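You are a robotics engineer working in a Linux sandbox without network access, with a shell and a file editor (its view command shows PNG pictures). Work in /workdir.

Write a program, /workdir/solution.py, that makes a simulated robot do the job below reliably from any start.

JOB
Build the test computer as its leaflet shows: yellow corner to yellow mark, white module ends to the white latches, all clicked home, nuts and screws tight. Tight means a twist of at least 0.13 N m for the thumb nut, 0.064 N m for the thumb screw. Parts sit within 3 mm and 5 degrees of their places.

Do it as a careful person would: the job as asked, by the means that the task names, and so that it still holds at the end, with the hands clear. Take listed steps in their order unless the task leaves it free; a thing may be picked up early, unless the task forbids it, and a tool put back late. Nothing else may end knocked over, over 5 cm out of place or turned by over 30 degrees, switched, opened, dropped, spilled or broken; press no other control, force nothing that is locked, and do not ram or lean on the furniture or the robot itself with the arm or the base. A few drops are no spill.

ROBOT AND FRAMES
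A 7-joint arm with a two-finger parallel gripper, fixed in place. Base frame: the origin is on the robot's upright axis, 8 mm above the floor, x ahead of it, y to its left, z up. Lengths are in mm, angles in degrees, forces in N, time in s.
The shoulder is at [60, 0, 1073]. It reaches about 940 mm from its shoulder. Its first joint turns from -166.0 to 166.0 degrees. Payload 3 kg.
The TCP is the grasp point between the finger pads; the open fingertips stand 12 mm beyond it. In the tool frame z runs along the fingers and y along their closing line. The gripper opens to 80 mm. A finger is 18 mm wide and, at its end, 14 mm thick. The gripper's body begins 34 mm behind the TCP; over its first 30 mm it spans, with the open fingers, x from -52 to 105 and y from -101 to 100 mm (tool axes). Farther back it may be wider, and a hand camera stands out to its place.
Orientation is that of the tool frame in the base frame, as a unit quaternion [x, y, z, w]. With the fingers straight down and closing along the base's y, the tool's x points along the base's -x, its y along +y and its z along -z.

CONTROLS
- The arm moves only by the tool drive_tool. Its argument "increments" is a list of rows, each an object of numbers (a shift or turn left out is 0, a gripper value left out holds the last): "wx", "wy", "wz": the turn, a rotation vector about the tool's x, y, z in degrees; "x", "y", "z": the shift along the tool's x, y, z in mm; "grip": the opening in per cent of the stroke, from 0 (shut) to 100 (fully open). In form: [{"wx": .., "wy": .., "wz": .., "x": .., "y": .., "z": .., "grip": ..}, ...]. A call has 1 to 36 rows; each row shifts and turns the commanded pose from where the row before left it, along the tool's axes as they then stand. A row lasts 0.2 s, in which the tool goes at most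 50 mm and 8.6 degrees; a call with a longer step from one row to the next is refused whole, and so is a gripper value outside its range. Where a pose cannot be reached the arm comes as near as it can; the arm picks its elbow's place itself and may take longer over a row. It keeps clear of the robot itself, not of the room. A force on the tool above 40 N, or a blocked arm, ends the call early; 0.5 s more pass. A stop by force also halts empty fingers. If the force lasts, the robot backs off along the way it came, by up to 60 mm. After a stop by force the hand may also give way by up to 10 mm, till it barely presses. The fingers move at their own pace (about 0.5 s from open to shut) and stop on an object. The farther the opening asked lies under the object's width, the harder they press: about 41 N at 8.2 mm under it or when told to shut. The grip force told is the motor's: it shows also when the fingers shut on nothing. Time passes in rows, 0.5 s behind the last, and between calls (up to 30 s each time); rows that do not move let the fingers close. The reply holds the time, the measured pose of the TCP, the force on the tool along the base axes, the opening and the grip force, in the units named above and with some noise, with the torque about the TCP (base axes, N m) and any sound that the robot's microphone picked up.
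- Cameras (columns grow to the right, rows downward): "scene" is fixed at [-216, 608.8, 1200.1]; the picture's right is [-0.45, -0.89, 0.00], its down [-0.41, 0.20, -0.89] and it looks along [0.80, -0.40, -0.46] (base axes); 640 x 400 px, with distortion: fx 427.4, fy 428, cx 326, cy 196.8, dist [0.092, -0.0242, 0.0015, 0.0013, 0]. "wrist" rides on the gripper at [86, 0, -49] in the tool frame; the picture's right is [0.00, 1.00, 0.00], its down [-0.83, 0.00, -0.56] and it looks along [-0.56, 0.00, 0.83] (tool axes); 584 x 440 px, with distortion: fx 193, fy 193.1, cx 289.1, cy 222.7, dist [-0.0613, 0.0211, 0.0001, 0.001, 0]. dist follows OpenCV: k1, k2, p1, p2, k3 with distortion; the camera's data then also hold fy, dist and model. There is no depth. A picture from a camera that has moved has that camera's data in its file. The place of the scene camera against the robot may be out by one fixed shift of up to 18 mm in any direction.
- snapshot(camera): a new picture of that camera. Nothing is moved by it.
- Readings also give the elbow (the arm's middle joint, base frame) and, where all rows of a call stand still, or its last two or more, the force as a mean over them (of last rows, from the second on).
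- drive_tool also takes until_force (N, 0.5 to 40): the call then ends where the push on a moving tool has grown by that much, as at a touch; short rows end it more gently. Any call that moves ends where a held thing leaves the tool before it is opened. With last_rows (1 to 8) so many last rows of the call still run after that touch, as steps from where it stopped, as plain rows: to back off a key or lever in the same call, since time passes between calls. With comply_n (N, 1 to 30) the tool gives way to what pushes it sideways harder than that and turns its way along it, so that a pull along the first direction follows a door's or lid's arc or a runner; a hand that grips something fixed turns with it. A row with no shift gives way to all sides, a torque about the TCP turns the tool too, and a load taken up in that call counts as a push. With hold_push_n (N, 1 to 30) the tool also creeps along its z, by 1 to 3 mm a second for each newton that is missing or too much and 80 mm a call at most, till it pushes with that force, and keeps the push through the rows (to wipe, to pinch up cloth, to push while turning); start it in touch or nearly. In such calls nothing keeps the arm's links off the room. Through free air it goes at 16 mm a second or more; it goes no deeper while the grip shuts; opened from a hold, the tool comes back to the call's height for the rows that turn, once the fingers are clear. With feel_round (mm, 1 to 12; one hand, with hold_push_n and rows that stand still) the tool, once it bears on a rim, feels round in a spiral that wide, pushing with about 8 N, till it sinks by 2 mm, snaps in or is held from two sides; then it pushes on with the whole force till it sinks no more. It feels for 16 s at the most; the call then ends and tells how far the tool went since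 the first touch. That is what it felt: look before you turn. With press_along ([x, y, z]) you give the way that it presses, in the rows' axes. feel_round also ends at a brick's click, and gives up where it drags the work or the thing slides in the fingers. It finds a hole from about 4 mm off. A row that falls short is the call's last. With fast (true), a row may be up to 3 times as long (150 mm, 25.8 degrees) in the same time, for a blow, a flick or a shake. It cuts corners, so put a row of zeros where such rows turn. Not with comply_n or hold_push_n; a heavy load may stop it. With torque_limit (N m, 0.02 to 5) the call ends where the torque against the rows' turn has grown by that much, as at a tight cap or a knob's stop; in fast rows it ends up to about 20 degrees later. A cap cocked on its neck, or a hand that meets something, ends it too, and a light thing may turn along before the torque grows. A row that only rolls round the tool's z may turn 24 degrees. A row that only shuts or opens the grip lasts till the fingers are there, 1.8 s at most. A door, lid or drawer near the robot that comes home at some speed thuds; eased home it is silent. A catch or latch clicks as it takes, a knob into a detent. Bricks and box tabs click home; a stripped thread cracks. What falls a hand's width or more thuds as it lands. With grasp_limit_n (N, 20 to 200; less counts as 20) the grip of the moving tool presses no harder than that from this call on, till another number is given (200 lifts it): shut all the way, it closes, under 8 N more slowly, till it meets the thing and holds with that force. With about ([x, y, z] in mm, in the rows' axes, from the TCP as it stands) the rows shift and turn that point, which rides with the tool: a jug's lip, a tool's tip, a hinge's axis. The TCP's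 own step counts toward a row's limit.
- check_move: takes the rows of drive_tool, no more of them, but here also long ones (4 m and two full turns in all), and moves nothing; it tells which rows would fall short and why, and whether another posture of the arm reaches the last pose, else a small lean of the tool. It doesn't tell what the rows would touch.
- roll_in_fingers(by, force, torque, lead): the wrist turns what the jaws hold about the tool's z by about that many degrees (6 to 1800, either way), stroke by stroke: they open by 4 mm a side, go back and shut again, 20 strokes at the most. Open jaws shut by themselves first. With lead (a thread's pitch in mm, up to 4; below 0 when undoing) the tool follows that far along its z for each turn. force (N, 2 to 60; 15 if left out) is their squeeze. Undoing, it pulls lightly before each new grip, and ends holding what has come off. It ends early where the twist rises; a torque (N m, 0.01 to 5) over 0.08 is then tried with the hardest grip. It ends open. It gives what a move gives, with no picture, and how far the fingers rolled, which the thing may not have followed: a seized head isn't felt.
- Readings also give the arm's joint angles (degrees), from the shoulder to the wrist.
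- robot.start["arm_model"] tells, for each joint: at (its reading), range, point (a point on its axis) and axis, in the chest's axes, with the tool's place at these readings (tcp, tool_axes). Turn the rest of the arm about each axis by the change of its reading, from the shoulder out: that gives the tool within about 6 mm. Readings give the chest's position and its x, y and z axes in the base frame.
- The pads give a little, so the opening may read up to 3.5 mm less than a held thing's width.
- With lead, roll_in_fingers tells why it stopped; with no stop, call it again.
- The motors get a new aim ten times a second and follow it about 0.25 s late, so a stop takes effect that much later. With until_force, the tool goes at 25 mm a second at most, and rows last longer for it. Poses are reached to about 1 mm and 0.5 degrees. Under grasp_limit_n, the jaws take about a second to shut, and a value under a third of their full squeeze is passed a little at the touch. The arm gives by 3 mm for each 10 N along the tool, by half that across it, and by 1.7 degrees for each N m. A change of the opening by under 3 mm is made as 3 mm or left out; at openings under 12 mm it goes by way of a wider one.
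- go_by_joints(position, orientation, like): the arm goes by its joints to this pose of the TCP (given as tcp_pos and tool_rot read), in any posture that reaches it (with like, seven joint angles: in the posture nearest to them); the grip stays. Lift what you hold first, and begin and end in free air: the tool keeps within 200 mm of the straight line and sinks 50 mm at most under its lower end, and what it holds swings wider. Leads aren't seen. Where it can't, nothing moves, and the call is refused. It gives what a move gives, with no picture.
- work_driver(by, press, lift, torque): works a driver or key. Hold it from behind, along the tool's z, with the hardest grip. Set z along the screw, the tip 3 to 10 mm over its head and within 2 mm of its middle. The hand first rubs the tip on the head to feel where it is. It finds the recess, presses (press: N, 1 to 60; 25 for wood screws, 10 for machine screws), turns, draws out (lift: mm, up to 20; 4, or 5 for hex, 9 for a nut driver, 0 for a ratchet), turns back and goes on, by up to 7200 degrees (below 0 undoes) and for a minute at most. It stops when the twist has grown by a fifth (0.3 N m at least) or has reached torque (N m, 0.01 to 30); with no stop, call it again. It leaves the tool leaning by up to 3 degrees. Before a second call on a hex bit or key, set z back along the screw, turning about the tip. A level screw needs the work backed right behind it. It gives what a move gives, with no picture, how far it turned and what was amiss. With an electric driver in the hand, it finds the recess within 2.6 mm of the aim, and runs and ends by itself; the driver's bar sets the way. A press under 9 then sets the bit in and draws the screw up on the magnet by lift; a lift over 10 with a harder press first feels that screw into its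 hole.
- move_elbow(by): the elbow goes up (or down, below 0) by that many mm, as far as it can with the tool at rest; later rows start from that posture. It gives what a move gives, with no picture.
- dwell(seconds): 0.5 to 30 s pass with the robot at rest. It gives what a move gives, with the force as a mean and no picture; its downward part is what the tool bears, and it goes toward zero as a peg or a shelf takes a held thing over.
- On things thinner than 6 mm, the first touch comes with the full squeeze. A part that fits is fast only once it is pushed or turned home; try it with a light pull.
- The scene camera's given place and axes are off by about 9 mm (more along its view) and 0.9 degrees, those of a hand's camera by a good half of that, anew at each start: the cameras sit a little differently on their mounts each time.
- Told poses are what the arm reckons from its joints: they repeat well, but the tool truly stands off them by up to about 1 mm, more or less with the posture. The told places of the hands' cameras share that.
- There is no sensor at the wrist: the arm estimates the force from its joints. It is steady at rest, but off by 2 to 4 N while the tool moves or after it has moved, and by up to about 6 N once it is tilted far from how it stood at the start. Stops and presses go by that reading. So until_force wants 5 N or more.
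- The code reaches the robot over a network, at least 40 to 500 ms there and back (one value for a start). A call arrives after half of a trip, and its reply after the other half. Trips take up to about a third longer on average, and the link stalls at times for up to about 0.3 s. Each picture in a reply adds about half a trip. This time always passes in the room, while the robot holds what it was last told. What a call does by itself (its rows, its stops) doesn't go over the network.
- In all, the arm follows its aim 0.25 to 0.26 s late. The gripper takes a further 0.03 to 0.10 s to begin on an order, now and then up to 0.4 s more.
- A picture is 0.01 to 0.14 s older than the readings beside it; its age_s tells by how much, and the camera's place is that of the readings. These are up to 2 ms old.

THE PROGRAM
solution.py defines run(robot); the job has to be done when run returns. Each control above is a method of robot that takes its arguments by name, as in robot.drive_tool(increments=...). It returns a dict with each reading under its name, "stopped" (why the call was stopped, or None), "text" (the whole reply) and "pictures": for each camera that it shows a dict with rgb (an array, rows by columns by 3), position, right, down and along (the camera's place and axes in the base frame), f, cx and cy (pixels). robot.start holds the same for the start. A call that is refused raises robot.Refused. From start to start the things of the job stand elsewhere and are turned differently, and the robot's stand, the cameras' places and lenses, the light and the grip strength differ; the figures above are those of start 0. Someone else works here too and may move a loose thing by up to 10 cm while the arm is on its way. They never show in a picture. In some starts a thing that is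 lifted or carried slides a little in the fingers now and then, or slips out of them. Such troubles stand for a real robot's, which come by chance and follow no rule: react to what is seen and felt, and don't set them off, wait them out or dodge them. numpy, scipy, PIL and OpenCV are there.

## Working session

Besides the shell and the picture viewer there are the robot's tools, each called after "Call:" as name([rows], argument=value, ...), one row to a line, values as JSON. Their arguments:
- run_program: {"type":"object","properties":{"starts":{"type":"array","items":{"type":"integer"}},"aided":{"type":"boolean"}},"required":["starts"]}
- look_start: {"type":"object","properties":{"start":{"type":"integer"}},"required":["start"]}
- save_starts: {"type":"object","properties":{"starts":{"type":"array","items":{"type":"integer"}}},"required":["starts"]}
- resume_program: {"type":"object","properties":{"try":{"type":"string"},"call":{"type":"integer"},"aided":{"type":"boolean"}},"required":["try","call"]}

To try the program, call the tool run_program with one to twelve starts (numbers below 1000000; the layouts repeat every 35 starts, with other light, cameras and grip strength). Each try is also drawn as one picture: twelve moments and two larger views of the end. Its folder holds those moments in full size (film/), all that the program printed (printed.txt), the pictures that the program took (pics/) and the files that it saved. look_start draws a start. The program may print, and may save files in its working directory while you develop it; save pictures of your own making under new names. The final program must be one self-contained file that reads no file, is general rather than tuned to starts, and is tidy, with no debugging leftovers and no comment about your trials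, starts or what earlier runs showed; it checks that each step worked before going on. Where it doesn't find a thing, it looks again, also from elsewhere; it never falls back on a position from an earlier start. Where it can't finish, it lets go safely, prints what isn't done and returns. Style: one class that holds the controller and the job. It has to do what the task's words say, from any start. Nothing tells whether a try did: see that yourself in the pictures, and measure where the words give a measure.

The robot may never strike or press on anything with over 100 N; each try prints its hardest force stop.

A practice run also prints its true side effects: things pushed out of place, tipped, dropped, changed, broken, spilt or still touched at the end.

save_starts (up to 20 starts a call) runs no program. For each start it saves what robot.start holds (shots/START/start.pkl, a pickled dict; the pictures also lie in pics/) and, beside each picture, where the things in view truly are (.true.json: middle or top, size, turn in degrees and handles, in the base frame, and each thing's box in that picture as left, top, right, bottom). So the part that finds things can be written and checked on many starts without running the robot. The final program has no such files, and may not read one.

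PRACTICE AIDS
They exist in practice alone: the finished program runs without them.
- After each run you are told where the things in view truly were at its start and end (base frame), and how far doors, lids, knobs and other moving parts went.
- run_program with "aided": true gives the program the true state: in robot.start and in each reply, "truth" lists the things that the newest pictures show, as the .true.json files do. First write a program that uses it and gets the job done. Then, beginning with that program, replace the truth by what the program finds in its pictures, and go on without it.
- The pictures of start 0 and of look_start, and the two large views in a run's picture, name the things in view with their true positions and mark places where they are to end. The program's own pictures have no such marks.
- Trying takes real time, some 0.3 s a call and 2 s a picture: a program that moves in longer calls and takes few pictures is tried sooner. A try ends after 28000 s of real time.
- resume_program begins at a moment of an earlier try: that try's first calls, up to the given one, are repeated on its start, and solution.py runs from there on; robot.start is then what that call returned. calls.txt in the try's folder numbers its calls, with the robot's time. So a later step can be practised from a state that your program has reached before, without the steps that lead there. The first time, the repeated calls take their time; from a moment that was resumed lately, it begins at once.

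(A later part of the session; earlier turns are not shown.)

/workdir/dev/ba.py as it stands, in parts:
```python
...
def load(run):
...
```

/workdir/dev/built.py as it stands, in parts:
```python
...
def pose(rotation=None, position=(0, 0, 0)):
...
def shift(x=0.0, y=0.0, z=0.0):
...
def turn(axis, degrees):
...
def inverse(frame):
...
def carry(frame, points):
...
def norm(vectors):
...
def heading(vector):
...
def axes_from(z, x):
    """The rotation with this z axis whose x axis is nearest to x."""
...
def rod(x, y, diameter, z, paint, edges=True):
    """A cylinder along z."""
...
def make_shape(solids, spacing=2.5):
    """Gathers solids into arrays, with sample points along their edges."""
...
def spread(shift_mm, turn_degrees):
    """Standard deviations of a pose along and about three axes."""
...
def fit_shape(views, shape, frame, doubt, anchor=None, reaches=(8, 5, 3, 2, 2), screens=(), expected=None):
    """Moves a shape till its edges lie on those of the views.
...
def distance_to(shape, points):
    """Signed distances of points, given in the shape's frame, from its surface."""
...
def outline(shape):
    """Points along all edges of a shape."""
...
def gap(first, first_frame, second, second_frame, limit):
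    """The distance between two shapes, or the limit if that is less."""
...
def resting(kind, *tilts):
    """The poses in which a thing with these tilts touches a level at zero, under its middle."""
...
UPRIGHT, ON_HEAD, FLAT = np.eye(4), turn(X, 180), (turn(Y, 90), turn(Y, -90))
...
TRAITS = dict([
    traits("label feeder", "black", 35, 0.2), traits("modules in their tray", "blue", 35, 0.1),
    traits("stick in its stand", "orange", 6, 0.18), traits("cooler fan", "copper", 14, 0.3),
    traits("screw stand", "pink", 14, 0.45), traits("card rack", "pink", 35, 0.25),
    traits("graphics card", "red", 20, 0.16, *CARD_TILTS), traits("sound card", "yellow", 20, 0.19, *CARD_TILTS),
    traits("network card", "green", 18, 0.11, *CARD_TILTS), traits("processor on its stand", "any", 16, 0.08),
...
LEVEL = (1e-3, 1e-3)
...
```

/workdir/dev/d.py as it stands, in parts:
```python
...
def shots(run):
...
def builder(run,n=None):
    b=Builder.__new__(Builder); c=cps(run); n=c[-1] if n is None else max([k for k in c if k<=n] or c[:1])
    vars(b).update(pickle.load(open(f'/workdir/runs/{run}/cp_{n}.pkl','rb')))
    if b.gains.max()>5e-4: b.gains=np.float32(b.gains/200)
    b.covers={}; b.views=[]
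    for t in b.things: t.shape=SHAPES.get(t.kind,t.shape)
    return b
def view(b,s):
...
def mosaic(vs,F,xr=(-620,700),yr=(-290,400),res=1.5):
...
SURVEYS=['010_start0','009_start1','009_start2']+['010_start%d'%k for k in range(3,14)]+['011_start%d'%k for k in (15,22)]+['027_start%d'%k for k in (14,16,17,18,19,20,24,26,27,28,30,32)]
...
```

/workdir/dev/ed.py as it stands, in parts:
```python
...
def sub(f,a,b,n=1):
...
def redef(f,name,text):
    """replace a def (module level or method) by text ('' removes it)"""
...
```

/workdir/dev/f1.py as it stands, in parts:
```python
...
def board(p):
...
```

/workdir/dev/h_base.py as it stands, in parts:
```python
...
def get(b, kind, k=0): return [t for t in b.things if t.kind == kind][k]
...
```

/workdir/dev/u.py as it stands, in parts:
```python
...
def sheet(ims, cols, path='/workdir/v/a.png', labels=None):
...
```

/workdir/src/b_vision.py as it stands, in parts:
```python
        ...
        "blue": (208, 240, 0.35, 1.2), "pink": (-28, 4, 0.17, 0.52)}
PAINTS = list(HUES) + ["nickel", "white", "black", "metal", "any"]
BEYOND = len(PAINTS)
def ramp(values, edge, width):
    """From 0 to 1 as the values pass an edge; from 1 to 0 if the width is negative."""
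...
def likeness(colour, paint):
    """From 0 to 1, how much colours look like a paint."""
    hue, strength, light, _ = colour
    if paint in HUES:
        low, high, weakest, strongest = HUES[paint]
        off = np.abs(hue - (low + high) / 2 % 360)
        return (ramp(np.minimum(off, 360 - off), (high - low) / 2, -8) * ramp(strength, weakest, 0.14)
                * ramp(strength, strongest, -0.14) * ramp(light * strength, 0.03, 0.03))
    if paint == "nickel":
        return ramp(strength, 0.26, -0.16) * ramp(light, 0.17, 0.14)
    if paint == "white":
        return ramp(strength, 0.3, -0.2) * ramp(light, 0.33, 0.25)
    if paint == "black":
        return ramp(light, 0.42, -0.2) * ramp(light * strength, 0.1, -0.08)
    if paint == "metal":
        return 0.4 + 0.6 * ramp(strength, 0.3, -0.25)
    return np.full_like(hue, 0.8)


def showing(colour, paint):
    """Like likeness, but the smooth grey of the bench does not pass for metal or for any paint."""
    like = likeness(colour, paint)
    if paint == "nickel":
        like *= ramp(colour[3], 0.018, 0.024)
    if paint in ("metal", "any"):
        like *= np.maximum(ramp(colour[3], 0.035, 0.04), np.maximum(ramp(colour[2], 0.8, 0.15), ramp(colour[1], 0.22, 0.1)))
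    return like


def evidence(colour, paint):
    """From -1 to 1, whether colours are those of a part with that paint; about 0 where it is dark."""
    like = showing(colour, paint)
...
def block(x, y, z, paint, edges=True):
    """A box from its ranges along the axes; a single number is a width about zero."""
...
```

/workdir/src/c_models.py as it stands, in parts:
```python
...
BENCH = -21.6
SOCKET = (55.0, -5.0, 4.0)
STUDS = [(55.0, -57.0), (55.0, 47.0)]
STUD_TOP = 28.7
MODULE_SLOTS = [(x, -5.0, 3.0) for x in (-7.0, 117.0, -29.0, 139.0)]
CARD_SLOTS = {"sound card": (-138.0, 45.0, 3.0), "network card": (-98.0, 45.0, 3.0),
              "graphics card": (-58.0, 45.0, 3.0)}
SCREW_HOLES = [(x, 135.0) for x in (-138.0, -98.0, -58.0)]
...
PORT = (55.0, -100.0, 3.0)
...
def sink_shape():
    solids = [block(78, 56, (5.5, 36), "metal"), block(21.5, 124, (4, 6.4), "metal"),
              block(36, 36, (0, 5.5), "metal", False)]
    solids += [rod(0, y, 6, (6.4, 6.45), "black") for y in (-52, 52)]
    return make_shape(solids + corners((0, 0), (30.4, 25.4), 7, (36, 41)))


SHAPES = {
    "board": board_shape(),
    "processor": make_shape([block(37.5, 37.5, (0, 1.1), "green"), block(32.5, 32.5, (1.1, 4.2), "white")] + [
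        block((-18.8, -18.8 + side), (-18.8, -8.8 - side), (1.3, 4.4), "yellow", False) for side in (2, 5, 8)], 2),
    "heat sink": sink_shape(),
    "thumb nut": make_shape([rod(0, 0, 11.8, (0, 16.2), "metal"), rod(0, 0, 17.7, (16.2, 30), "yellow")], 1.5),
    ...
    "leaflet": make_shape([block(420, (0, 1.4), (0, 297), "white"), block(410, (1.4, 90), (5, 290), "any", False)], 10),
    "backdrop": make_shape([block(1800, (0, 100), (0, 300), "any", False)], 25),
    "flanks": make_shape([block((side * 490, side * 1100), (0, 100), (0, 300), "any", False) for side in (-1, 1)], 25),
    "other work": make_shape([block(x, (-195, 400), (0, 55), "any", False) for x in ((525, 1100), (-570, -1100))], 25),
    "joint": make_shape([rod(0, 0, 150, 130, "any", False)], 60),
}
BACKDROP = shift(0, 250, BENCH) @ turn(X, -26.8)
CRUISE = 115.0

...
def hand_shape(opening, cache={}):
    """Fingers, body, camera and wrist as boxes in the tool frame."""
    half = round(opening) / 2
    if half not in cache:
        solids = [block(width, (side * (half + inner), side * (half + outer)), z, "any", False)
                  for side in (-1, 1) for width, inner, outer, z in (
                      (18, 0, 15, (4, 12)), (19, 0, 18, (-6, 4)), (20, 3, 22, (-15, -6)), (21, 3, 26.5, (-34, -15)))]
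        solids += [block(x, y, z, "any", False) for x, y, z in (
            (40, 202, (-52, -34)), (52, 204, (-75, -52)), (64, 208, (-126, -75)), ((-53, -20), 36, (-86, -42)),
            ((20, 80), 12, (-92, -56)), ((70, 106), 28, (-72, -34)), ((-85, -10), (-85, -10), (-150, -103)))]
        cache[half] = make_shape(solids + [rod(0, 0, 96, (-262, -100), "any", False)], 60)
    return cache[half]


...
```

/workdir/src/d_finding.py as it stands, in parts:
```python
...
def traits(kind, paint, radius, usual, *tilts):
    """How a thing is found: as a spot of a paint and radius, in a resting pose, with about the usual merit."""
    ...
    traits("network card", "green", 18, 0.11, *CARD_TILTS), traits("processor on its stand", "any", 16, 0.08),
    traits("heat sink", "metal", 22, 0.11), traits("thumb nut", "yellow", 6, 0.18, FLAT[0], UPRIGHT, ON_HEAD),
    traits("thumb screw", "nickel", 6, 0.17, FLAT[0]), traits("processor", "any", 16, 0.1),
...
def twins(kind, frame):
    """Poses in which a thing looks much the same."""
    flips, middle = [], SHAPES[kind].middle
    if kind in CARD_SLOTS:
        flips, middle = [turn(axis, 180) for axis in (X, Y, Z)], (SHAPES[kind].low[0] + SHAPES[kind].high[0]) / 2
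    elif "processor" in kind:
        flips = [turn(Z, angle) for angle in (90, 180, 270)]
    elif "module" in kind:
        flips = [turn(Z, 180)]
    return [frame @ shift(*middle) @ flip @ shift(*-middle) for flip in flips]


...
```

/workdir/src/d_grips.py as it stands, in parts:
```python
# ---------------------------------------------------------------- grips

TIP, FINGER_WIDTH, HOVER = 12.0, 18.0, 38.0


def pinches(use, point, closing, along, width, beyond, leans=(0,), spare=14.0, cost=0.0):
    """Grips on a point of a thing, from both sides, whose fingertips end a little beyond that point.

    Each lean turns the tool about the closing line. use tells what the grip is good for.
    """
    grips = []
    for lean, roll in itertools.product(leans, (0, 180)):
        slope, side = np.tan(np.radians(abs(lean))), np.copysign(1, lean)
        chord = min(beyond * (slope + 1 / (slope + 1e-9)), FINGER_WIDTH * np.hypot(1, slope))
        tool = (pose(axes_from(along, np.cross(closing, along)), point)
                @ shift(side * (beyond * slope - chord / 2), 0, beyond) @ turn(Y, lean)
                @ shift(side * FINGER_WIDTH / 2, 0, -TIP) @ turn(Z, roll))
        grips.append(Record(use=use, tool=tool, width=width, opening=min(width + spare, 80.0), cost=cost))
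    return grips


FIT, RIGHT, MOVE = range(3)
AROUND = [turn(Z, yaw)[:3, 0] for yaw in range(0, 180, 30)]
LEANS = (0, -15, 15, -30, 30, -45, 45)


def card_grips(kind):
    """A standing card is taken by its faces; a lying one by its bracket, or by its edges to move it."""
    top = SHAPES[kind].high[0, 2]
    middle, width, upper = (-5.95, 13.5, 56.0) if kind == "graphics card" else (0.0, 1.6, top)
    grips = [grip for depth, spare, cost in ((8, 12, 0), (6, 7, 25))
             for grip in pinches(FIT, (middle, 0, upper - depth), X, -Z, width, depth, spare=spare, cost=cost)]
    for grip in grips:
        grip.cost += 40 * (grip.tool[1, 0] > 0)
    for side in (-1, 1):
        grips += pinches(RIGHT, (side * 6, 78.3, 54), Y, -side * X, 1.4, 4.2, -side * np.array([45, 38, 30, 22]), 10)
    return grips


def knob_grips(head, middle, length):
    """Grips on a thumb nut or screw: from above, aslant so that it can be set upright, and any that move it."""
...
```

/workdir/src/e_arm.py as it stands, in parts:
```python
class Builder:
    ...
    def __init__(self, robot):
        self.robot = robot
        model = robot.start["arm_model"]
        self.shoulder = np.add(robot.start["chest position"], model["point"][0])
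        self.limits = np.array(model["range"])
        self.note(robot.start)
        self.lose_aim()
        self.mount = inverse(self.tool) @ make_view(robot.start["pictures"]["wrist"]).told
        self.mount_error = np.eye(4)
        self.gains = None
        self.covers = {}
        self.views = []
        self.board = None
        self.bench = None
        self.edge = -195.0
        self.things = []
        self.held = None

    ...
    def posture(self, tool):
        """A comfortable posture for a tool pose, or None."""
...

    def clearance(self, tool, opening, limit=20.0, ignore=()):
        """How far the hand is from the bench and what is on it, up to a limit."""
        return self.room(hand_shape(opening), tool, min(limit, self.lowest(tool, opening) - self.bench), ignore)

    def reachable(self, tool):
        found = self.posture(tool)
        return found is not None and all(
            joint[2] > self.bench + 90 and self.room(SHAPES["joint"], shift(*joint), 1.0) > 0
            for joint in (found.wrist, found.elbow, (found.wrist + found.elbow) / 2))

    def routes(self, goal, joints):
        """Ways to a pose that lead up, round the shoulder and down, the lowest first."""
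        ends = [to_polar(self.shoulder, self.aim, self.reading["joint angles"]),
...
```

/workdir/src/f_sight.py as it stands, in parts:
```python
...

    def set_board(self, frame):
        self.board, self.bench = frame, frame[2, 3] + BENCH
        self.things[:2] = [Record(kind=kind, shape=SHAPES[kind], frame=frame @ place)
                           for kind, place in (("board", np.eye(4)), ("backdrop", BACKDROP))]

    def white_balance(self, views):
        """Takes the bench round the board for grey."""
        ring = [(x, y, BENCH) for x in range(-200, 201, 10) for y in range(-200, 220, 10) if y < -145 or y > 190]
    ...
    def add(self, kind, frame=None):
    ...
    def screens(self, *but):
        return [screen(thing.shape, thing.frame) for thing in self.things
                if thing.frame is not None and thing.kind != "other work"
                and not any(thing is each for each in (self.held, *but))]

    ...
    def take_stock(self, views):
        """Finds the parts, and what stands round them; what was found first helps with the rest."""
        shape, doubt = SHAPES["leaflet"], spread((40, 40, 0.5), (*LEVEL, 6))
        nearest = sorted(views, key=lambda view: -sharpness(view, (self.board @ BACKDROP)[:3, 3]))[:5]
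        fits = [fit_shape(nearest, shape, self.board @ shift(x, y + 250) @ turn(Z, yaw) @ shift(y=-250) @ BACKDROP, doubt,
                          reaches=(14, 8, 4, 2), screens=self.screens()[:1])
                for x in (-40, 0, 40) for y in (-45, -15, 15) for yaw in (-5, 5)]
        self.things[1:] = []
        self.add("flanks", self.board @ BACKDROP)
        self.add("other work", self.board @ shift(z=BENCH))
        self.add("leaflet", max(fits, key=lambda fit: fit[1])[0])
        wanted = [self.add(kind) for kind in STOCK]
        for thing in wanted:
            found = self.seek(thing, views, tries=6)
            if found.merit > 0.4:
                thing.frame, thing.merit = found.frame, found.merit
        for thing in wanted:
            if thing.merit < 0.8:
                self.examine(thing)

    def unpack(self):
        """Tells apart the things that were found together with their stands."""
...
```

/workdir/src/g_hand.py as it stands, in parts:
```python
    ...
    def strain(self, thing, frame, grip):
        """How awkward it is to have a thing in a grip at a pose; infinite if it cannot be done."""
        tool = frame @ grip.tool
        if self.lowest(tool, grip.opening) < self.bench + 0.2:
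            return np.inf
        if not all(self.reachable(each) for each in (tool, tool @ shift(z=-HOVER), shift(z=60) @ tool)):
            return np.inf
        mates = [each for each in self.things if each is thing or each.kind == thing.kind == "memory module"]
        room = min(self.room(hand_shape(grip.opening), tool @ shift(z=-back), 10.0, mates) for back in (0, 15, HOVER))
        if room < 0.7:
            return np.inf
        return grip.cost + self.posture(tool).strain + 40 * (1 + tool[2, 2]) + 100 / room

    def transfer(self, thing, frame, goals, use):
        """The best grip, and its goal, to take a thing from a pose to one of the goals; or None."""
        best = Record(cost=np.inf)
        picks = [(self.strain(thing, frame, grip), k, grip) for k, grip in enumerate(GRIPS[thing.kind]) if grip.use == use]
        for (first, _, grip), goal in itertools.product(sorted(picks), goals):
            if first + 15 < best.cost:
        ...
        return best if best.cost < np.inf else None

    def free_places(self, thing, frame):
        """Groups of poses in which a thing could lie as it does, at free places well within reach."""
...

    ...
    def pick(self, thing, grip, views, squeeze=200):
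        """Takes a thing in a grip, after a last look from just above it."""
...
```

View /workdir/v/a.png

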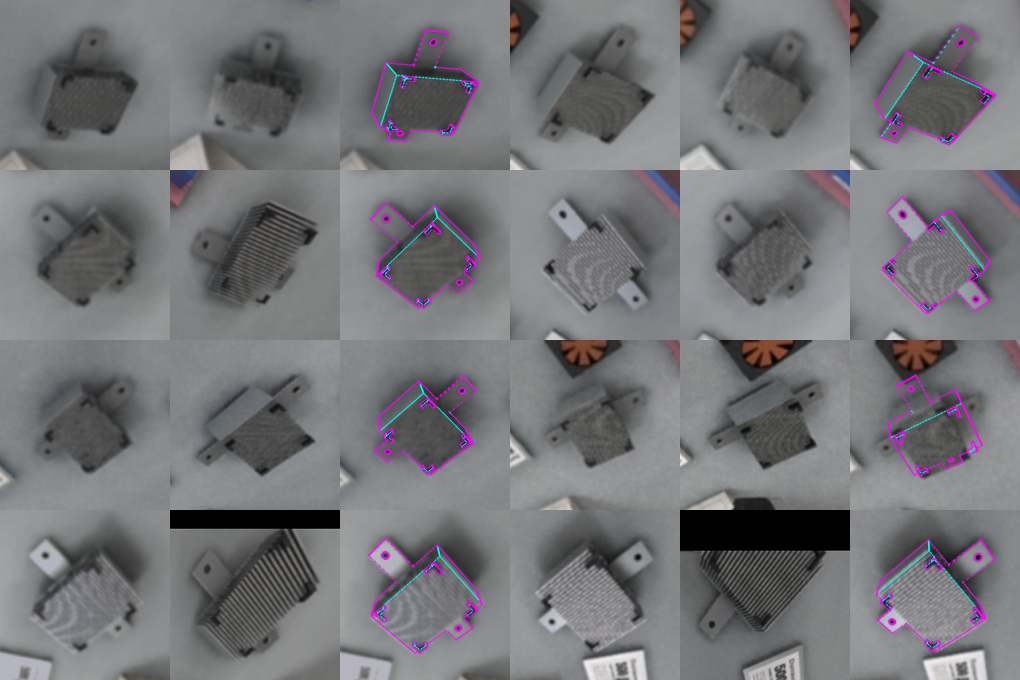

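```bash
cd /workdir/dev && python3 - <<'E'
from ed import *
sub('b_vision.py','["nickel", "white", "black", "metal", "any"]','["nickel", "white", "black", "metal", "fins", "any"]')
sub('b_vision.py','    if paint == "metal":\n        return 0.4','    if paint in ("metal", "fins"):\n        return 0.4')
redef('b_vision.py','showing','''
def showing(colour, paint):
    """Like likeness, but the smooth grey of the bench does not pass for metal or for any paint."""
    _, strength, light, contrast = colour
    like = likeness(colour, paint)
    if paint == "nickel":
        like *= ramp(contrast, 0.018, 0.024)
    if paint in ("metal", "fins", "any"):
        odd = ramp(light, 0.42, -0.1) if paint == "fins" else ramp(strength, 0.22, 0.1)
        like *= np.maximum(np.maximum(ramp(contrast, 0.035, 0.04), ramp(light, 0.8, 0.15)), odd)
    return like
''')
sub('c_models.py','block(78, 56, (5.5, 36), "metal"), block(21.5, 124, (4, 6.4), "metal")','block(78, 56, (5.5, 36), "fins"), block(21.5, 124, (4, 6.4), "fins")')
sub('d_finding.py','traits("heat sink", "metal", 22, 0.11)','traits("heat sink", "fins", 22, 0.15)')
sub('d_finding.py','''    elif "module" in kind:
''','''    elif kind in ("heat sink", "cooler fan"):
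        flips = [turn(Z, 90)]
    elif "module" in kind:
''')
E
python3 build.py; export OMP_NUM_THREADS=1 OPENBLAS_NUM_THREADS=1; python3 t13.py
cat > t14.py <<'E'
from d import *
ims=[];lab=[]
for r in SURVEYS:
    if r.split('start')[1] not in sys.argv[1:]: continue
    b=builder(r,0); vs=[view(b,s) for s in shots(r)[:21]]
    ims.append(mosaic(vs,b.board@shift(z=BENCH+10),(-560,80),(-240,300),1.9)); lab.append(r)
sheet(ims,4,labels=lab)
E
python3 t14.py 1 3 4 5 7 10 17 18 19 20 26 28 30 32 24 14
```

```text
1609 lines
011_start15 [398.4 246.7 -21.7] ypr [126.2   0.    0. ] merit 1.73 share [0.84] spot 0 [ 23. 526. 266. 259. 147. 567. 427. 802.] ident 1.73 [-0.   0.1  0.1] ypr [0. 0. 0.] [0.84]
011_start22 [391.8  94.3 -21.5] ypr [115.6   0.   -0. ] merit 1.47 share [0.35] spot 0 [ 29. 777. 225. 146. 508. 129. 480. 403.] ident 1.47 [ 0.1 -0.  -0.2] ypr [ 0.  0. -0.] [0.35]
027_start14 [324.7 223.2 -21.7] ypr [-175.7   -0.    -0. ] merit 1.91 share [0.57] spot 2 [419. 278.  23. 342. 232. 208. 807. 496.] ident 1.92 [ 0.  0. -0.] ypr [ 0.  0. -0.] [0.57]
027_start16 [376.9  97.9 -21.7] ypr [-9.7  0.  -0. ] merit 1.87 share [0.57] spot 5 [493. 214. 164. 831. 146.  30. 392. 468.] ident 1.87 [ 0.   0.  -0.1] ypr [ 0. -0. -0.] [0.57]
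027_start26 [383.8 163.2 -21.6] ypr [95.2 -0.  -0. ] merit 2.28 share [0.74] spot 0 [ 27. 194. 467. 848. 137. 398. 508. 778.] ident 2.3 [-0.   0.   0.1] ypr [-0.  0.  0.] [0.73]
027_start32 [399.2 169.1 -21.9] ypr [-93.9   0.   -0. ] merit 2.26 share [0.65] spot 0 [ 29. 193. 125. 239. 791. 516. 688. 522.] ident 2.27 [-0.1  0.  -0.2] ypr [-180.    0.   -0.] [0.65]
010_start9 [398.8 188.5 -21.7] ypr [-32.9   0.   -0. ] merit 1.36 share [0.5] spot 2 [832. 822.  31. 514. 254. 202. 618. 531.] ident 1.37 [ 0.  -0.1  0.2] ypr [0. 0. 0.] [0.5]
010_start8 [408.5 133.9 -21.6] ypr [27.3  0.   0. ] merit 1.19 share [0.48] spot 4 [154. 521.  39. 110.  30. 806. 254. 234.] ident 1.18 [-0.1 -0.   0.3] ypr [-0. -0.  0.] [0.47]
```

View /workdir/v/a.png

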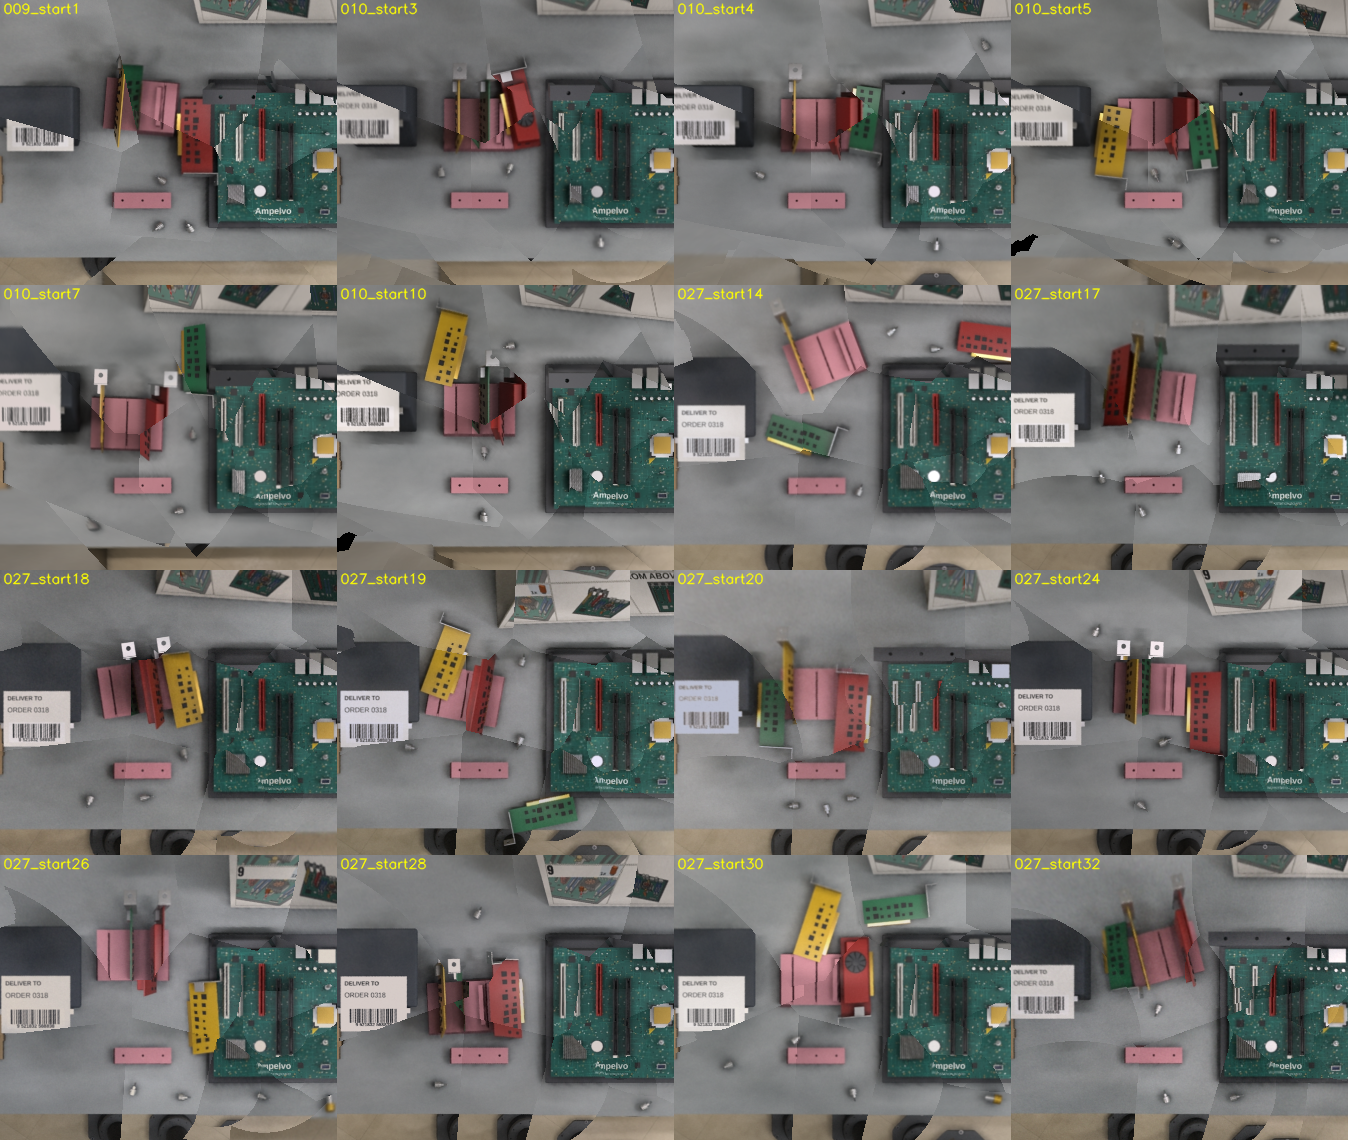

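```bash
cd /workdir && cp -r src /tmp/src_bak1 && cd dev && python3 - <<'E'
from ed import *
# ---- models
sub('c_models.py','''(18, 0, 15, (4, 12)), (19, 0, 18, (-6, 4)), (20, 3, 22, (-15, -6)), (21, 3, 26.5, (-34, -15)))]''','''(18, 0, 14.5, (4, 12)), (18.5, 0, 16.5, (-1, 4)), (19, 0, 18.5, (-6, -1)),
                      (20, 3, 22, (-15, -6)), (21, 3, 26.5, (-34, -15)))]''')
sub('c_models.py','''    "joint": make_shape''','''    "pedestal": make_shape([block((-230, 140), 320, (-600, -330), "any", False), rod(0, 0, 210, (-330, 80), "any", False)], 25),
    "joint": make_shape''')
sub('c_models.py','''    "backdrop": make_shape''','''    "bench": make_shape([block((x, x + 200), (0, 700), (-0.5, 0), "any") for x in range(-600, 600, 200)], 8),
    "backdrop": make_shape''')
sub('c_models.py','''CRUISE = 115.0''','''FRONT_EDGE = shift(0, -195, BENCH)
CRUISE = 115.0''')
sub('c_models.py','''SOCKET = (55.0, -5.0, 4.0)
''','''SOCKET = (55.0, -5.0, 4.0)
SINK_SEAT = (55.0, -5.0, 8.4)
''')
# ---- grips
open('/workdir/src/d_grips.py','w').write('''# ---------------------------------------------------------------- grips

TIP, FINGER_WIDTH, HOVER = 12.0, 18.0, 38.0
FIT, MOVE = "fit", "move"
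AROUND = [turn(Z, yaw)[:3, 0] for yaw in range(0, 180, 30)]
LEANS = (0, -15, 15, -30, 30, -45, 45)


def pinches(use, point, closing, along, width, beyond, leans=(0,), spare=14.0, cost=0.0):
    """Grips on a point of a thing, from both sides, whose fingertips end a little beyond that point.

    Each lean turns the tool about the closing line. use tells whether the part can be fitted so, or only moved.
    """
    grips = []
    for lean, roll in itertools.product(leans, (0, 180)):
        slope, side = np.tan(np.radians(abs(lean))), np.copysign(1, lean)
        chord = min(beyond * (slope + 1 / (slope + 1e-9)), FINGER_WIDTH * np.hypot(1, slope))
        tool = (pose(axes_from(along, np.cross(closing, along)), point)
                @ shift(side * (beyond * slope - chord / 2), 0, beyond) @ turn(Y, lean)
                @ shift(side * FINGER_WIDTH / 2, 0, -TIP) @ turn(Z, roll))
        grips.append(Record(use=use, tool=tool, width=width, opening=min(width + spare, 80.0), cost=cost))
    return grips


def card_grips(kind):
    """A card is fitted by its faces; lying, it is moved by its edges, its tab or its bracket."""
    top = SHAPES[kind].high[0, 2]
    middle, width, upper = (-5.95, 13.5, 56.8) if kind == "graphics card" else (0.0, 1.6, top)
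    grips = [grip for depth, spare, cost in ((8, 12, 0), (5.5, 12, 25), (5.5, 6, 40))
             for grip in pinches(FIT, (middle, 0, upper - depth), X, -Z, width, depth, spare=spare, cost=cost)]
    for grip in grips:
        grip.cost += 40 * (grip.tool[1, 0] > 0)
    for along in (X, -X):
        for y, (beyond, spare, cost) in itertools.product((20, 32, 0, 54, -20), ((7, 14, 0), (3.2, 14, 15), (2.2, 7, 50))):
            foot = 7.0 * (y > 42)
            grips += pinches(MOVE, (0, y, (foot + top) / 2), Z, along, top - foot, beyond, LEANS[:5], spare,
                             cost + abs(y - 20))
        grips += pinches(MOVE, (0, 89, 68.25), Z, along, 1.5, 5, LEANS[:5], 10, 70)
        grips += pinches(MOVE, (-6 * along[0], 77.75, 53), Y, along, 1.5, 4, LEANS[:5], 8, 110)
    return grips


def module_grips():
    grips = pinches(FIT, (0, 0, 34), X, -Z, 6, 3.8, spare=6)
    return grips + [grip for along, y in itertools.product((X, -X), (0, -25, 25, -50, 50))
                    for grip in pinches(MOVE, (0, y, 19), Z, along, 38, 2.3, LEANS[:5], cost=abs(y))]


def stick_grips():
    grips = pinches(FIT, (0, 0, 36), Y, -Z, 8.4, 8, spare=10) + pinches(FIT, (0, 0, 36), X, -Z, 17.3, 8, cost=20)
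    for side, (closing, along, width, beyond) in itertools.product((-1, 1), ((X, Y, 17.3, 3.4), (Y, X, 8.4, 7.3))):
        grips += pinches(FIT, (0, 0, 33), closing, side * along, width, beyond, (-49, 49), cost=20)
        grips += pinches(MOVE, (0, 0, 28), closing, side * along, width, beyond, LEANS)
    return grips


def knob_grips(head, middle, length):
    """Grips on a thumb nut or screw: from above, aslant so that it can be set upright, and any that move it."""
    grips = [grip for closing in AROUND for grip in pinches(FIT, (0, 0, middle), closing, -Z, head, length - middle - 1.5)]
    grips += pinches(FIT, (0, 0, middle), Y, X, head, head / 2 - 1.2, (49, 44, 20))
    grips += pinches(MOVE, (0, 0, middle), Y, X, head, head / 2 - 1.2, LEANS)
    return grips + pinches(MOVE, (0, 0, length / 2), Z, X, length, head / 2 - 1.2, LEANS, cost=20)


GRIPS = {
    "processor": [grip for closing in (X, Y) for beyond, cost in ((2.2, 0), (1.2, 30))
                  for grip in pinches(FIT, (0, 0, 1.5), closing, -Z, 37.5, beyond, spare=9, cost=cost)],
    "heat sink": pinches(FIT, (0, 0, 27), Y, -Z, 56, 8, spare=10) + pinches(MOVE, (0, 0, 26), Y, -Z, 56, 10, LEANS) + [
        grip for y in (-44, 44) for grip in pinches(MOVE, (0, y, 5.2), X, -Z, 21.5, 4.2, LEANS, cost=60)],
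    "cooler fan": [grip for closing, width in ((X, 60), (Y, 50)) for use, leans in ((FIT, (0,)), (MOVE, LEANS[1:]))
                   for grip in pinches(use, (0, 0, 9), closing, -Z, width, 6, leans, 10)],
    "memory module": module_grips(),
    "boot stick": stick_grips(),
    "thumb nut": knob_grips(17.7, 23, 30),
    "thumb screw": knob_grips(13.5, 19.2, 25),
    **{kind: card_grips(kind) for kind in CARD_SLOTS},
}
GRIPS = {kind: [grip for grip in grips if gap(SHAPES[kind], np.eye(4), hand_shape(grip.opening), grip.tool, 1.0) > 0.3]
         for kind, grips in GRIPS.items()}


def lying(kind, tilt):
    """The pose in which a card or module lies on one of its sides."""
    frames = resting(kind, *(tilt @ turn(Z, pitch) for pitch in np.arange(-4, 4.1, 0.2)))
    return min(frames, key=lambda frame: carry(frame, SHAPES[kind].middle)[2])


def overhanging(kind):
    """Poses, from the bench's front edge, in which a card or module lies with just a grip's depth over it."""
    grip = max((grip for grip in GRIPS[kind] if grip.use == FIT), key=lambda grip: grip.tool[2, 3])
    tips = carry(grip.tool, [(side * FINGER_WIDTH / 2, 0, TIP) for side in (-1, 1)])
    frames = []
    for flat, skew in itertools.product([lying(kind, tilt) for tilt in FLAT], (0, -12, 12, -24, 24)):
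        frame = turn(Z, skew - 90 - heading(flat[:, 2])) @ flat
        frame = shift(-carry(frame, tips)[:, 0].mean(), -carry(frame, tips)[:, 1].max() - 3) @ frame
        if frame[1, 1] > -0.01:
            frames.append(frame)
    return frames


# How a part goes in: the heights over its seat to come in at and at which it meets it, the push, a slot's half length.
ENTRIES = {kind: Record(**dict(zip(("high", "mouth", "push", "half"), values))) for kind, values in {
    "processor": (25, 2.5, 5, 0), "heat sink": (36, 18, 6, 0), "cooler fan": (25, 5, 32, 0),
    "memory module": (45, 7, 32, 66.5), "boot stick": (35, 11.5, 32, 0), "thumb nut": (40, 14.5, 5, 0),
    "thumb screw": (40, 7.3, 4, 0), **{kind: (75, 7, 32, 42) for kind in CARD_SLOTS}}.items()}
''')
# ---- arm
sub('e_arm.py',"        self.edge = -195.0\n","        self.edge = None\n")
redef('e_arm.py','clearance','''
    def off_bench(self, points):
        """How far the nearest of some points is from the bench, above it or in front of its edge."""
        distances = points[:, 2] - self.bench
        if self.edge is not None:
            distances = np.maximum(distances, (self.edge[:3, 3] - points) @ self.edge[:3, 1])
        return distances.min()

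    def clearance(self, tool, opening, limit=20.0, ignore=()):
        """How far the hand is from the bench and what is on it, up to a limit."""
        hand = hand_shape(opening)
        return self.room(hand, tool, min(limit, self.off_bench(carry(tool, outline(hand)))), ignore)
''')
redef('e_arm.py','reachable','''
    def reachable(self, tool):
        found = self.posture(tool)
        if found is None:
            return False
        joints = np.array([found.wrist, found.elbow, (found.wrist + found.elbow) / 2])
        return self.off_bench(joints) > 90 and all(self.room(SHAPES["joint"], shift(*joint), 1.0) > 0 for joint in joints)
''')
for n in ('strain','transfer','free_places','plan'): redef('g_hand.py',n,'')
open('/workdir/src/f_think.py','w').write('''    # ------------------------------------------------------------ planning

    def strain(self, thing, frame, grip):
        """How awkward it is to have a thing in a grip at a pose; infinite if it cannot be done."""
        tool, hand = frame @ grip.tool, hand_shape(grip.opening)
        if self.off_bench(carry(tool, outline(hand))) < 0.2:
            return np.inf
        mates = [each for each in self.things if each is thing or (
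            grip.use == FIT and each.kind == thing.kind == "memory module")]
        room = 10.0
        for back in (0, 15, HOVER):
            room = self.room(hand, tool @ shift(z=-back), room, mates)
            if room < 0.4:
                return np.inf
        if not all(self.reachable(each) for each in (tool, tool @ shift(z=-HOVER), shift(z=60) @ tool)):
            return np.inf
        return grip.cost + self.posture(tool).strain + 40 * (1 + tool[2, 2]) + 100 / max(room, 1.0)

    def best_move(self, thing, grips, goals):
        """The easiest way to one of the goals in one of the grips; both come with what they cost elsewhere."""
        best = Record(cost=np.inf)
        pairs = sorted(itertools.product(grips, goals), key=lambda pair: pair[0][0] + pair[1][0])
        for (first, grip), (last, goal) in pairs:
            if first + last + 25 >= best.cost:
                break
            cost = first + last + self.strain(thing, goal, grip)
            if cost < best.cost:
                best = Record(cost=cost, thing=thing, grip=grip, goal=goal, final=False)
        return best

    def picks(self, thing):
        """The grips in which a thing can be taken from where it is, with their costs."""
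        priced = [(self.strain(thing, thing.frame, grip), grip) for grip in GRIPS[thing.kind]]
        return [each for each in priced if each[0] < np.inf]

    def open_places(self, thing, count):
        """Places on the bench with room all round, well within reach."""
        flat = np.array([(x, y, 0) for x in range(-450, 481, 15) for y in range(30, 400, 15)])
        grid = carry(self.edge, flat)
        room = np.min([distance_to(other.shape, carry(inverse(other.frame), grid + 5 * Z))
                       for other in self.things if other is not thing and other.frame is not None], axis=0)
        size = thing.shape.size.max()
        worth = (np.minimum(room, 60 + size / 3) + np.minimum(flat[:, 1], 45 + size / 3)
                 - np.abs(norm((grid - self.shoulder)[:, :2]) - 520) / 6)
        for _ in range(count):
            place = grid[np.argmax(worth)]
            worth[norm(grid - place) < 70] = -np.inf
            yield place

    def stopovers(self, thing):
        """Poses in which a thing can be laid down on its way."""
        rests, frames = TRAITS[thing.kind].rests[:1], []
        if ENTRIES[thing.kind].half:
            rests = [lying(thing.kind, tilt) for tilt in FLAT]
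            frames = [self.edge @ shift(x) @ frame for frame in overhanging(thing.kind) for x in range(-510, 481, 30)]
        for place, rest, yaw in itertools.product(self.open_places(thing, 8 // len(rests)), rests, range(0, 360, 20)):
            frame = shift(*place) @ turn(Z, yaw) @ rest
            if carry(inverse(self.edge) @ frame, outline(thing.shape))[:, 1].min() > 15:
                frames.append(frame)
        return [frame for frame in frames if self.room(thing.shape, frame, 15.0, [thing]) > 10]

    def plan(self, thing, seats):
        """The next move of a thing: to one of its seats, else to a stopover that leads there; or None."""
        loose = [other for other in self.things if other.kind in GRIPS and not other.fitted and other is not thing]
        picks = self.picks(thing)
        if not picks or any(gap(thing.shape, seats[0] @ shift(z=height), other.shape, other.frame, 2.0) < 1
                            for other in loose if other.frame is not None for height in (0, 10, 25)):
            return None
        goals, grips = [(0.0, seat) for seat in seats], [grip for grip in GRIPS[thing.kind] if grip.use == FIT]
        move = self.best_move(thing, [pick for pick in picks if pick[1].use == FIT], goals)
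        move.final = True
        for _ in range(2):
            if move.cost < np.inf:
                break
            onward = [(self.best_move(thing, [(0.0, grip)], goals).cost, grip) for grip in grips]
            goals = [(self.best_move(thing, onward, [(0.0, frame)]).cost, frame) for frame in self.stopovers(thing)]
            move = self.best_move(thing, picks, goals)
            grips = sorted(GRIPS[thing.kind], key=lambda grip: grip.cost)[:60]
        return move if move.cost < np.inf else None
''')
redef('f_sight.py','set_board','''
    def set_board(self, frame):
        """Takes a pose for the board, and for what is known to stand round it."""
        self.board, self.bench, self.things = frame, frame[2, 3] + BENCH, []
        self.add("board", frame).fitted = True
        self.add("backdrop", frame @ BACKDROP)
''')
sub('f_sight.py','''        self.things[1:] = []
''','''        edge = self.board @ FRONT_EDGE
        self.edge = fit_shape([view for view in views if (inverse(edge) @ view.eye)[1, 3] < 155], SHAPES["bench"], edge,
                              spread((0.01, 20, 0.01), (*LEVEL, 3)), anchor=edge, reaches=(10, 6, 3, 2))[0]
        self.things[1:] = []
        self.add("pedestal", shift(*self.shoulder))
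''')
sub('f_sight.py','thing.kind != "other work"','thing.kind not in ("other work", "pedestal")')
sub('dev/d.py',"    for t in b.things: t.shape=SHAPES.get(t.kind,t.shape)","    for t in b.things: t.shape=SHAPES.get(t.kind,t.shape); t.fitted=getattr(t,'fitted',t.kind=='board')\n    if np.isscalar(getattr(b,'edge',0)): b.edge=b.board@FRONT_EDGE")
E
python3 build.py
cat > t15.py <<'E'
from d import *
from multiprocessing import Pool
def seats(b,kind,k):
    B=b.board
    place,step={'processor':([SOCKET],360),'heat sink':([SINK_SEAT],180),'thumb nut':([(x,y,14.3) for x,y in STUDS],20),'cooler fan':([(55,-5,44.4)],180),'memory module':(MODULE_SLOTS,360),'thumb screw':([(x,y,64.7) for x,y in SCREW_HOLES],20),'boot stick':([PORT],180),**{c:([v]*3,360) for c,v in CARD_SLOTS.items()}}[kind]
    return [B@shift(*place[k])@turn(Z,a) for a in range(0,360,step)]
def job(r):
    b=builder(r,0); b.things=[]; b.held=None
    for k,f in pickle.load(open('stock/%s.pkl'%r,'rb')): b.add(k,f)
    b.things[0].fitted=True; b.add('pedestal',shift(*b.shoulder)); b.unpack(); out=r[9:]; t00=time.time()
    for kinds in (['processor'],['heat sink'],['thumb nut'],['cooler fan'],['memory module'],list(CARD_SLOTS),['thumb screw'],['boot stick']):
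        T=[t for t in b.things if t.kind in kinds and t.frame is not None]; k=0; n=0
        while T and n<12:
            n+=1
            T.sort(key=lambda t:min([p[0]+60*(p[1].use!=FIT) for p in b.picks(t)] or [1e9]))
            m=next((m for m in (b.plan(t,seats(b,t.kind,k)) for t in T) if m),None)
            if not m: out+=' FAIL:'+','.join(t.kind+'(%d)'%len(b.picks(t)) for t in T); break
            t=m.thing; t.frame=m.goal
            if m.final: t.fitted=True; k+=1; T=[x for x in T if x is not t]
            if not m.final or 'card' in t.kind or m.cost>200: out+=' %s%s%d'%(t.kind.split()[-1 if 'thumb' in t.kind else 0][:3],'=' if m.final else '>',m.cost)
            if not m.final and 'card' in t.kind: out+='[y%d c%d @%d,%d]'%(m.grip.tool[1,3],m.grip.cost,*(inverse(b.board)@m.goal)[:2,3])
        for t in T: t.frame=None
    print(out,'%.0fs'%(time.time()-t00),flush=True)
R=[r for r in SURVEYS if r.split('start')[1] in sys.argv[1:]] or SURVEYS
if __name__=='__main__': Pool(2).map(job,R,1)
E
export OMP_NUM_THREADS=1 OPENBLAS_NUM_THREADS=1; timeout 550 python3 t15.py 0 1 2 3 4 5 7 9
```

```text
1694 lines
1 nut>156 nut>144 sou=20 net=24 gra>345[y89 c70 @-371,-159] gra=141 FAIL:thumb screw(0) 13s
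0 hea>85 nut>179 FAIL:thumb nut(0) coo>75 FAIL:memory module(0),memory module(0) gra=21 sou=22 net>249[y19 c15 @-432,-163] net=179 scr>108 scr>144 18s
3 hea>84 nut>130 nut=225 net=20 sou=20 gra>338[y91 c70 @110,-155] gra=170 scr>105 scr>108 17s
2 nut>154 FAIL:thumb nut(0) gra>132[y20 c0 @-401,-159] gra=112 net>340[y91 c70 @-372,-163] net=164 sou>282[y89 c70 @370,-157] sou=115 scr>146 23s
4 nut>143 FAIL:thumb nut(0) gra=30 sou=22 net>438[y77 c110 @-381,-158] net=191 scr>113 scr>135 FAIL:thumb screw(0) 14s
5 hea>205 nut>95 gra=30 sou>188[y19 c15 @-340,-157] sou=111 net>339[y91 c70 @132,-163] net=162 scr>104 scr>146 24s
7 nut>138 nut>145 gra=30 sou=25 net>422[y77 c110 @-372,-163] net=170 scr>175 FAIL:thumb screw(0) 14s
9 hea>199 nut>133 FAIL:thumb nut(0) gra>140[y21 c0 @-431,-159] gra=115 sou>162[y20 c15 @310,-157] sou=111 net>264[y55 c34 @-432,-163] net=166 scr>105 27s
```

```bash
cd /workdir/dev && python3 - <<'E'
from ed import *
sub('dev/t15.py',"t.kind+'(%d)'%len(b.picks(t)) for t in T","why(b,t) for t in T")
sub('dev/t15.py',"def job(r):","""def why(b,t):
    import collections
    c=collections.Counter()
    for g in GRIPS[t.kind]:
        tool=t.frame@g.tool; h=hand_shape(g.opening)
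        if b.off_bench(carry(tool,outline(h)))<0.2: continue
        o=[x.kind[:9] for x in b.things if x is not t and x.frame is not None and min(gap(h,tool@shift(z=-k),x.shape,x.frame,5) for k in (0,15,38))<0.4]
        c[o[0] if o else 'posture' if not all(b.posture(e) for e in (tool,tool@shift(z=-38),shift(z=60)@tool)) else 'joint' if b.strain(t,t.frame,g)==np.inf else 'ok']+=1
    p=carry(t.frame,t.shape.middle)
    return '%s%s r%d %s'%(t.kind,np.round(carry(inverse(b.board),p)).astype(int),norm((p-b.shoulder)[:2]),dict(c))
def job(r):""")
E
export OMP_NUM_THREADS=1 OPENBLAS_NUM_THREADS=1; python3 t3.py > /tmp/t3.txt; grep -oE "^[0-9a-z_]+|[a-z]+:NONE|[a-z]+:[0-9.]+\(E[0-9]+\)|heasin:0[0-9.]+" /tmp/t3.txt | tr '\n' ' '; echo; timeout 380 python3 t15.py
```

```text
010_start0 heasin:0.9(E6) 009_start1 010_start3 heasin:0.6(E16) 009_start2 lea:0.0(E14) labfee:2.4(E12) thuscr:NONE 010_start4 010_start5 labfee:NONE 010_start6 010_start7 heasin:0.4(E16) thuscr:0.7(E628) 010_start8 010_start10 thunut:0.6(E7) 010_start9 labfee:NONE thuscr:NONE 010_start11 heasin:0.6(E13) 010_start12 010_start13 proon:NONE 011_start15 027_start14 011_start22 carrac:NONE 027_start16 027_start17 heasin:NONE 027_start19 thuscr:1.0(E6) 027_start18 thuscr:1.3(E4) 027_start24 lea:0.0(E14) 027_start20 027_start26 027_start27 027_start28 carrac:NONE 027_start30 027_start32 
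1 nut>156 nut>144 sou=20 net=24 gra>345[y89 c70 @-371,-159] gra=141 FAIL:thumb screw[-256  -39  -15] r552 {'board': 4, 'screw sta': 20} 14s
0 hea>82 nut>179 FAIL:thumb nut[396 139 -14] r890 {'other wor': 4, 'posture': 18, 'leaflet': 1, 'memory mo': 1} coo>75 FAIL:memory module[263 131   3] r806 {'posture': 2},memory module[289 132   3] r821 {'posture': 2} gra=21 sou=22 net>249[y19 c15 @-432,-163] net=179 scr>108 scr>144 19s
3 nut>130 nut=225 net=20 sou=20 gra>338[y91 c70 @110,-155] gra=170 scr>105 scr>108 16s
2 nut>154 FAIL:thumb nut[460 127 -13] r799 {'posture': 3, 'other wor': 20, 'memory mo': 1} gra>132[y20 c0 @-401,-159] gra=112 net>340[y91 c70 @-372,-163] net=164 sou>282[y89 c70 @370,-157] sou=115 scr>146 23s
4 nut>143 FAIL:thumb nut[ 463 -107  -13] r673 {'other wor': 23, 'boot stic': 1} gra=30 sou=22 net>438[y77 c110 @-381,-158] net=191 scr>113 scr>135 FAIL:thumb screw[ 28 217 -15] r716 {'board': 13, 'leaflet': 11} 14s
5 hea>209 nut>95 gra=30 sou>188[y19 c15 @-340,-157] sou=111 net>339[y91 c70 @132,-163] net=162 scr>104 scr>146 23s
6 nut>111 sou=21 gra=81 net>214[y20 c15 @-402,-163] net=162 scr>151 scr>158 18s
7 nut>138 nut>145 gra=30 sou=25 net>422[y77 c110 @-372,-163] net=170 scr>174 15s
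8 hea>84 nut>143 FAIL:thumb nut[ 134 -158  -13] r413 {'board': 27} sou=22 gra=33 net=120 scr>119 scr>114 scr>146 14s
10 nut>144 FAIL:thumb nut[329 253  -6] r830 {} gra=33 net=119 sou>161[y20 c15 @-370,-157] sou=110 scr>108 FAIL:thumb screw[-280 -136  -16] r363 {} 13s
9 hea>199 nut>133 FAIL:thumb nut[ -9 197 -13] r678 {'board': 22, 'leaflet': 2} gra>140[y21 c0 @-431,-159] gra=115 sou>162[y20 c15 @310,-157] sou=111 net>264[y55 c34 @-432,-163] net=166 scr>105 27s
11 FAIL:heat sink[386 197  -2] r877 {'posture': 17, 'leaflet': 5, 'other wor': 1, 'flanks': 3} nut>146 nut>219 sou=21 net=32 gra=106 scr>108 10s
13 nut>145 nut>131 gra=32 net=120 sou>432[y77 c110 @-370,-157] sou=129 scr>114 scr>161 FAIL:thumb screw[ -25 -158  -15] r392 {'board': 27} 17s
12 nut>144 nut>114 coo>69 sou=23 gra=87 net>335[y89 c70 @-402,-163] net=172 scr>113 scr>109 scr>108 22s
15 hea>204 FAIL:thumb nut[ 224 -112  -13] r454 {'posture': 5, 'boot stic': 8, 'ok': 8, 'board': 3, 'stick sta': 1},thumb nut[402  78 -14] r711 {} sou=22 gra=32 net=120 scr>150 10s
22 nut>162 nut>85 sou=21 gra=33 net=120 scr>144 scr>128 scr>189 17s
14 hea>81 nut>164 nut>141 sou=21 net>169[y20 c15 @-402,-163] net=117 gra>375[y77 c110 @-341,-159] gra=132 scr>156 FAIL:thumb screw[-145  215  -15] r711 {'board': 19, 'leaflet': 5},thumb screw[-61 180 -15] r672 {'board': 23, 'leaflet': 1} 23s
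16 nut>135 nut>109 gra=30 net>223[y20 c15 @-432,-163] net=173 sou>176[y19 c15 @-430,-157] sou=122 20s
17 nut>190 FAIL:thumb nut[ 60 183 -13] r783 {'board': 19, 'leaflet': 4, 'posture': 1} coo>95 sou=26 net=27 gra>422[y77 c110 @-341,-159] gra=150 scr>105 13s
18 hea>84 nut>140 nut>105 gra=33 net=119 sou>314[y91 c70 @240,-149] sou=144 scr>145 18s
19 nut>144 gra=30 net>233[y20 c15 @-312,-163] net=167 sou>196[y32 c27 @-430,-157] sou=119 scr>122 scr>189 FAIL:thumb screw[-213  128  -15] r616 {'board': 16, 'leaflet': 4, 'sound car': 3, 'card rack': 1} 21s
20 hea>201 nut>165 nut>135 sou=22 net>271[y54 c49 @-402,-163] net=122 gra>384[y77 c110 @-371,-159] gra=140 scr>110 22s
24 hea>82 FAIL:thumb nut[ 401 -123  -14] r620 {} sou=20 net=24 gra>374[y77 c110 @-341,-159] gra=133 scr>113 14s
27 nut>152 FAIL:thumb nut[ 486 -104  -12] r664 {'posture': 3, 'other wor': 21} gra=46 FAIL:sound card[-334  180   19] r832 {'posture': 7, 'flanks': 1, 'board': 1},network card[-110  182  -16] r767 {'board': 77, 'posture': 1} 6s
26 hea>94 nut>148 nut>100 gra=32 net=119 sou>329[y91 c70 @280,-157] sou=122 scr>215 17s
28 nut>140 nut>87 sou=21 net=28 gra>383[y77 c110 @-371,-159] gra=135 scr>114 16s
30 FAIL:thumb nut[  45 -161  -13] r325 {'board': 18, 'ok': 2, 'posture': 3, 'pedestal': 3},thumb nut[249 230 -13] r756 {'leaflet': 20, 'ok': 3, 'memory mo': 1} coo>106 sou>163[y20 c15 @-430,-157] sou=112 gra>388[y77 c110 @371,-159] gra=119 FAIL:network card[-132  204  -17] r698 {'board': 70, 'leaflet': 4} scr>90 FAIL:thumb screw[-327  -48  -15] r541 {'label fee': 10, 'screw sta': 14} 18s
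32 hea>106 nut>123 nut>196 sou=20 gra=92 net>426[y77 c110 @-372,-163] net=181 scr>106 scr>150 18s
```

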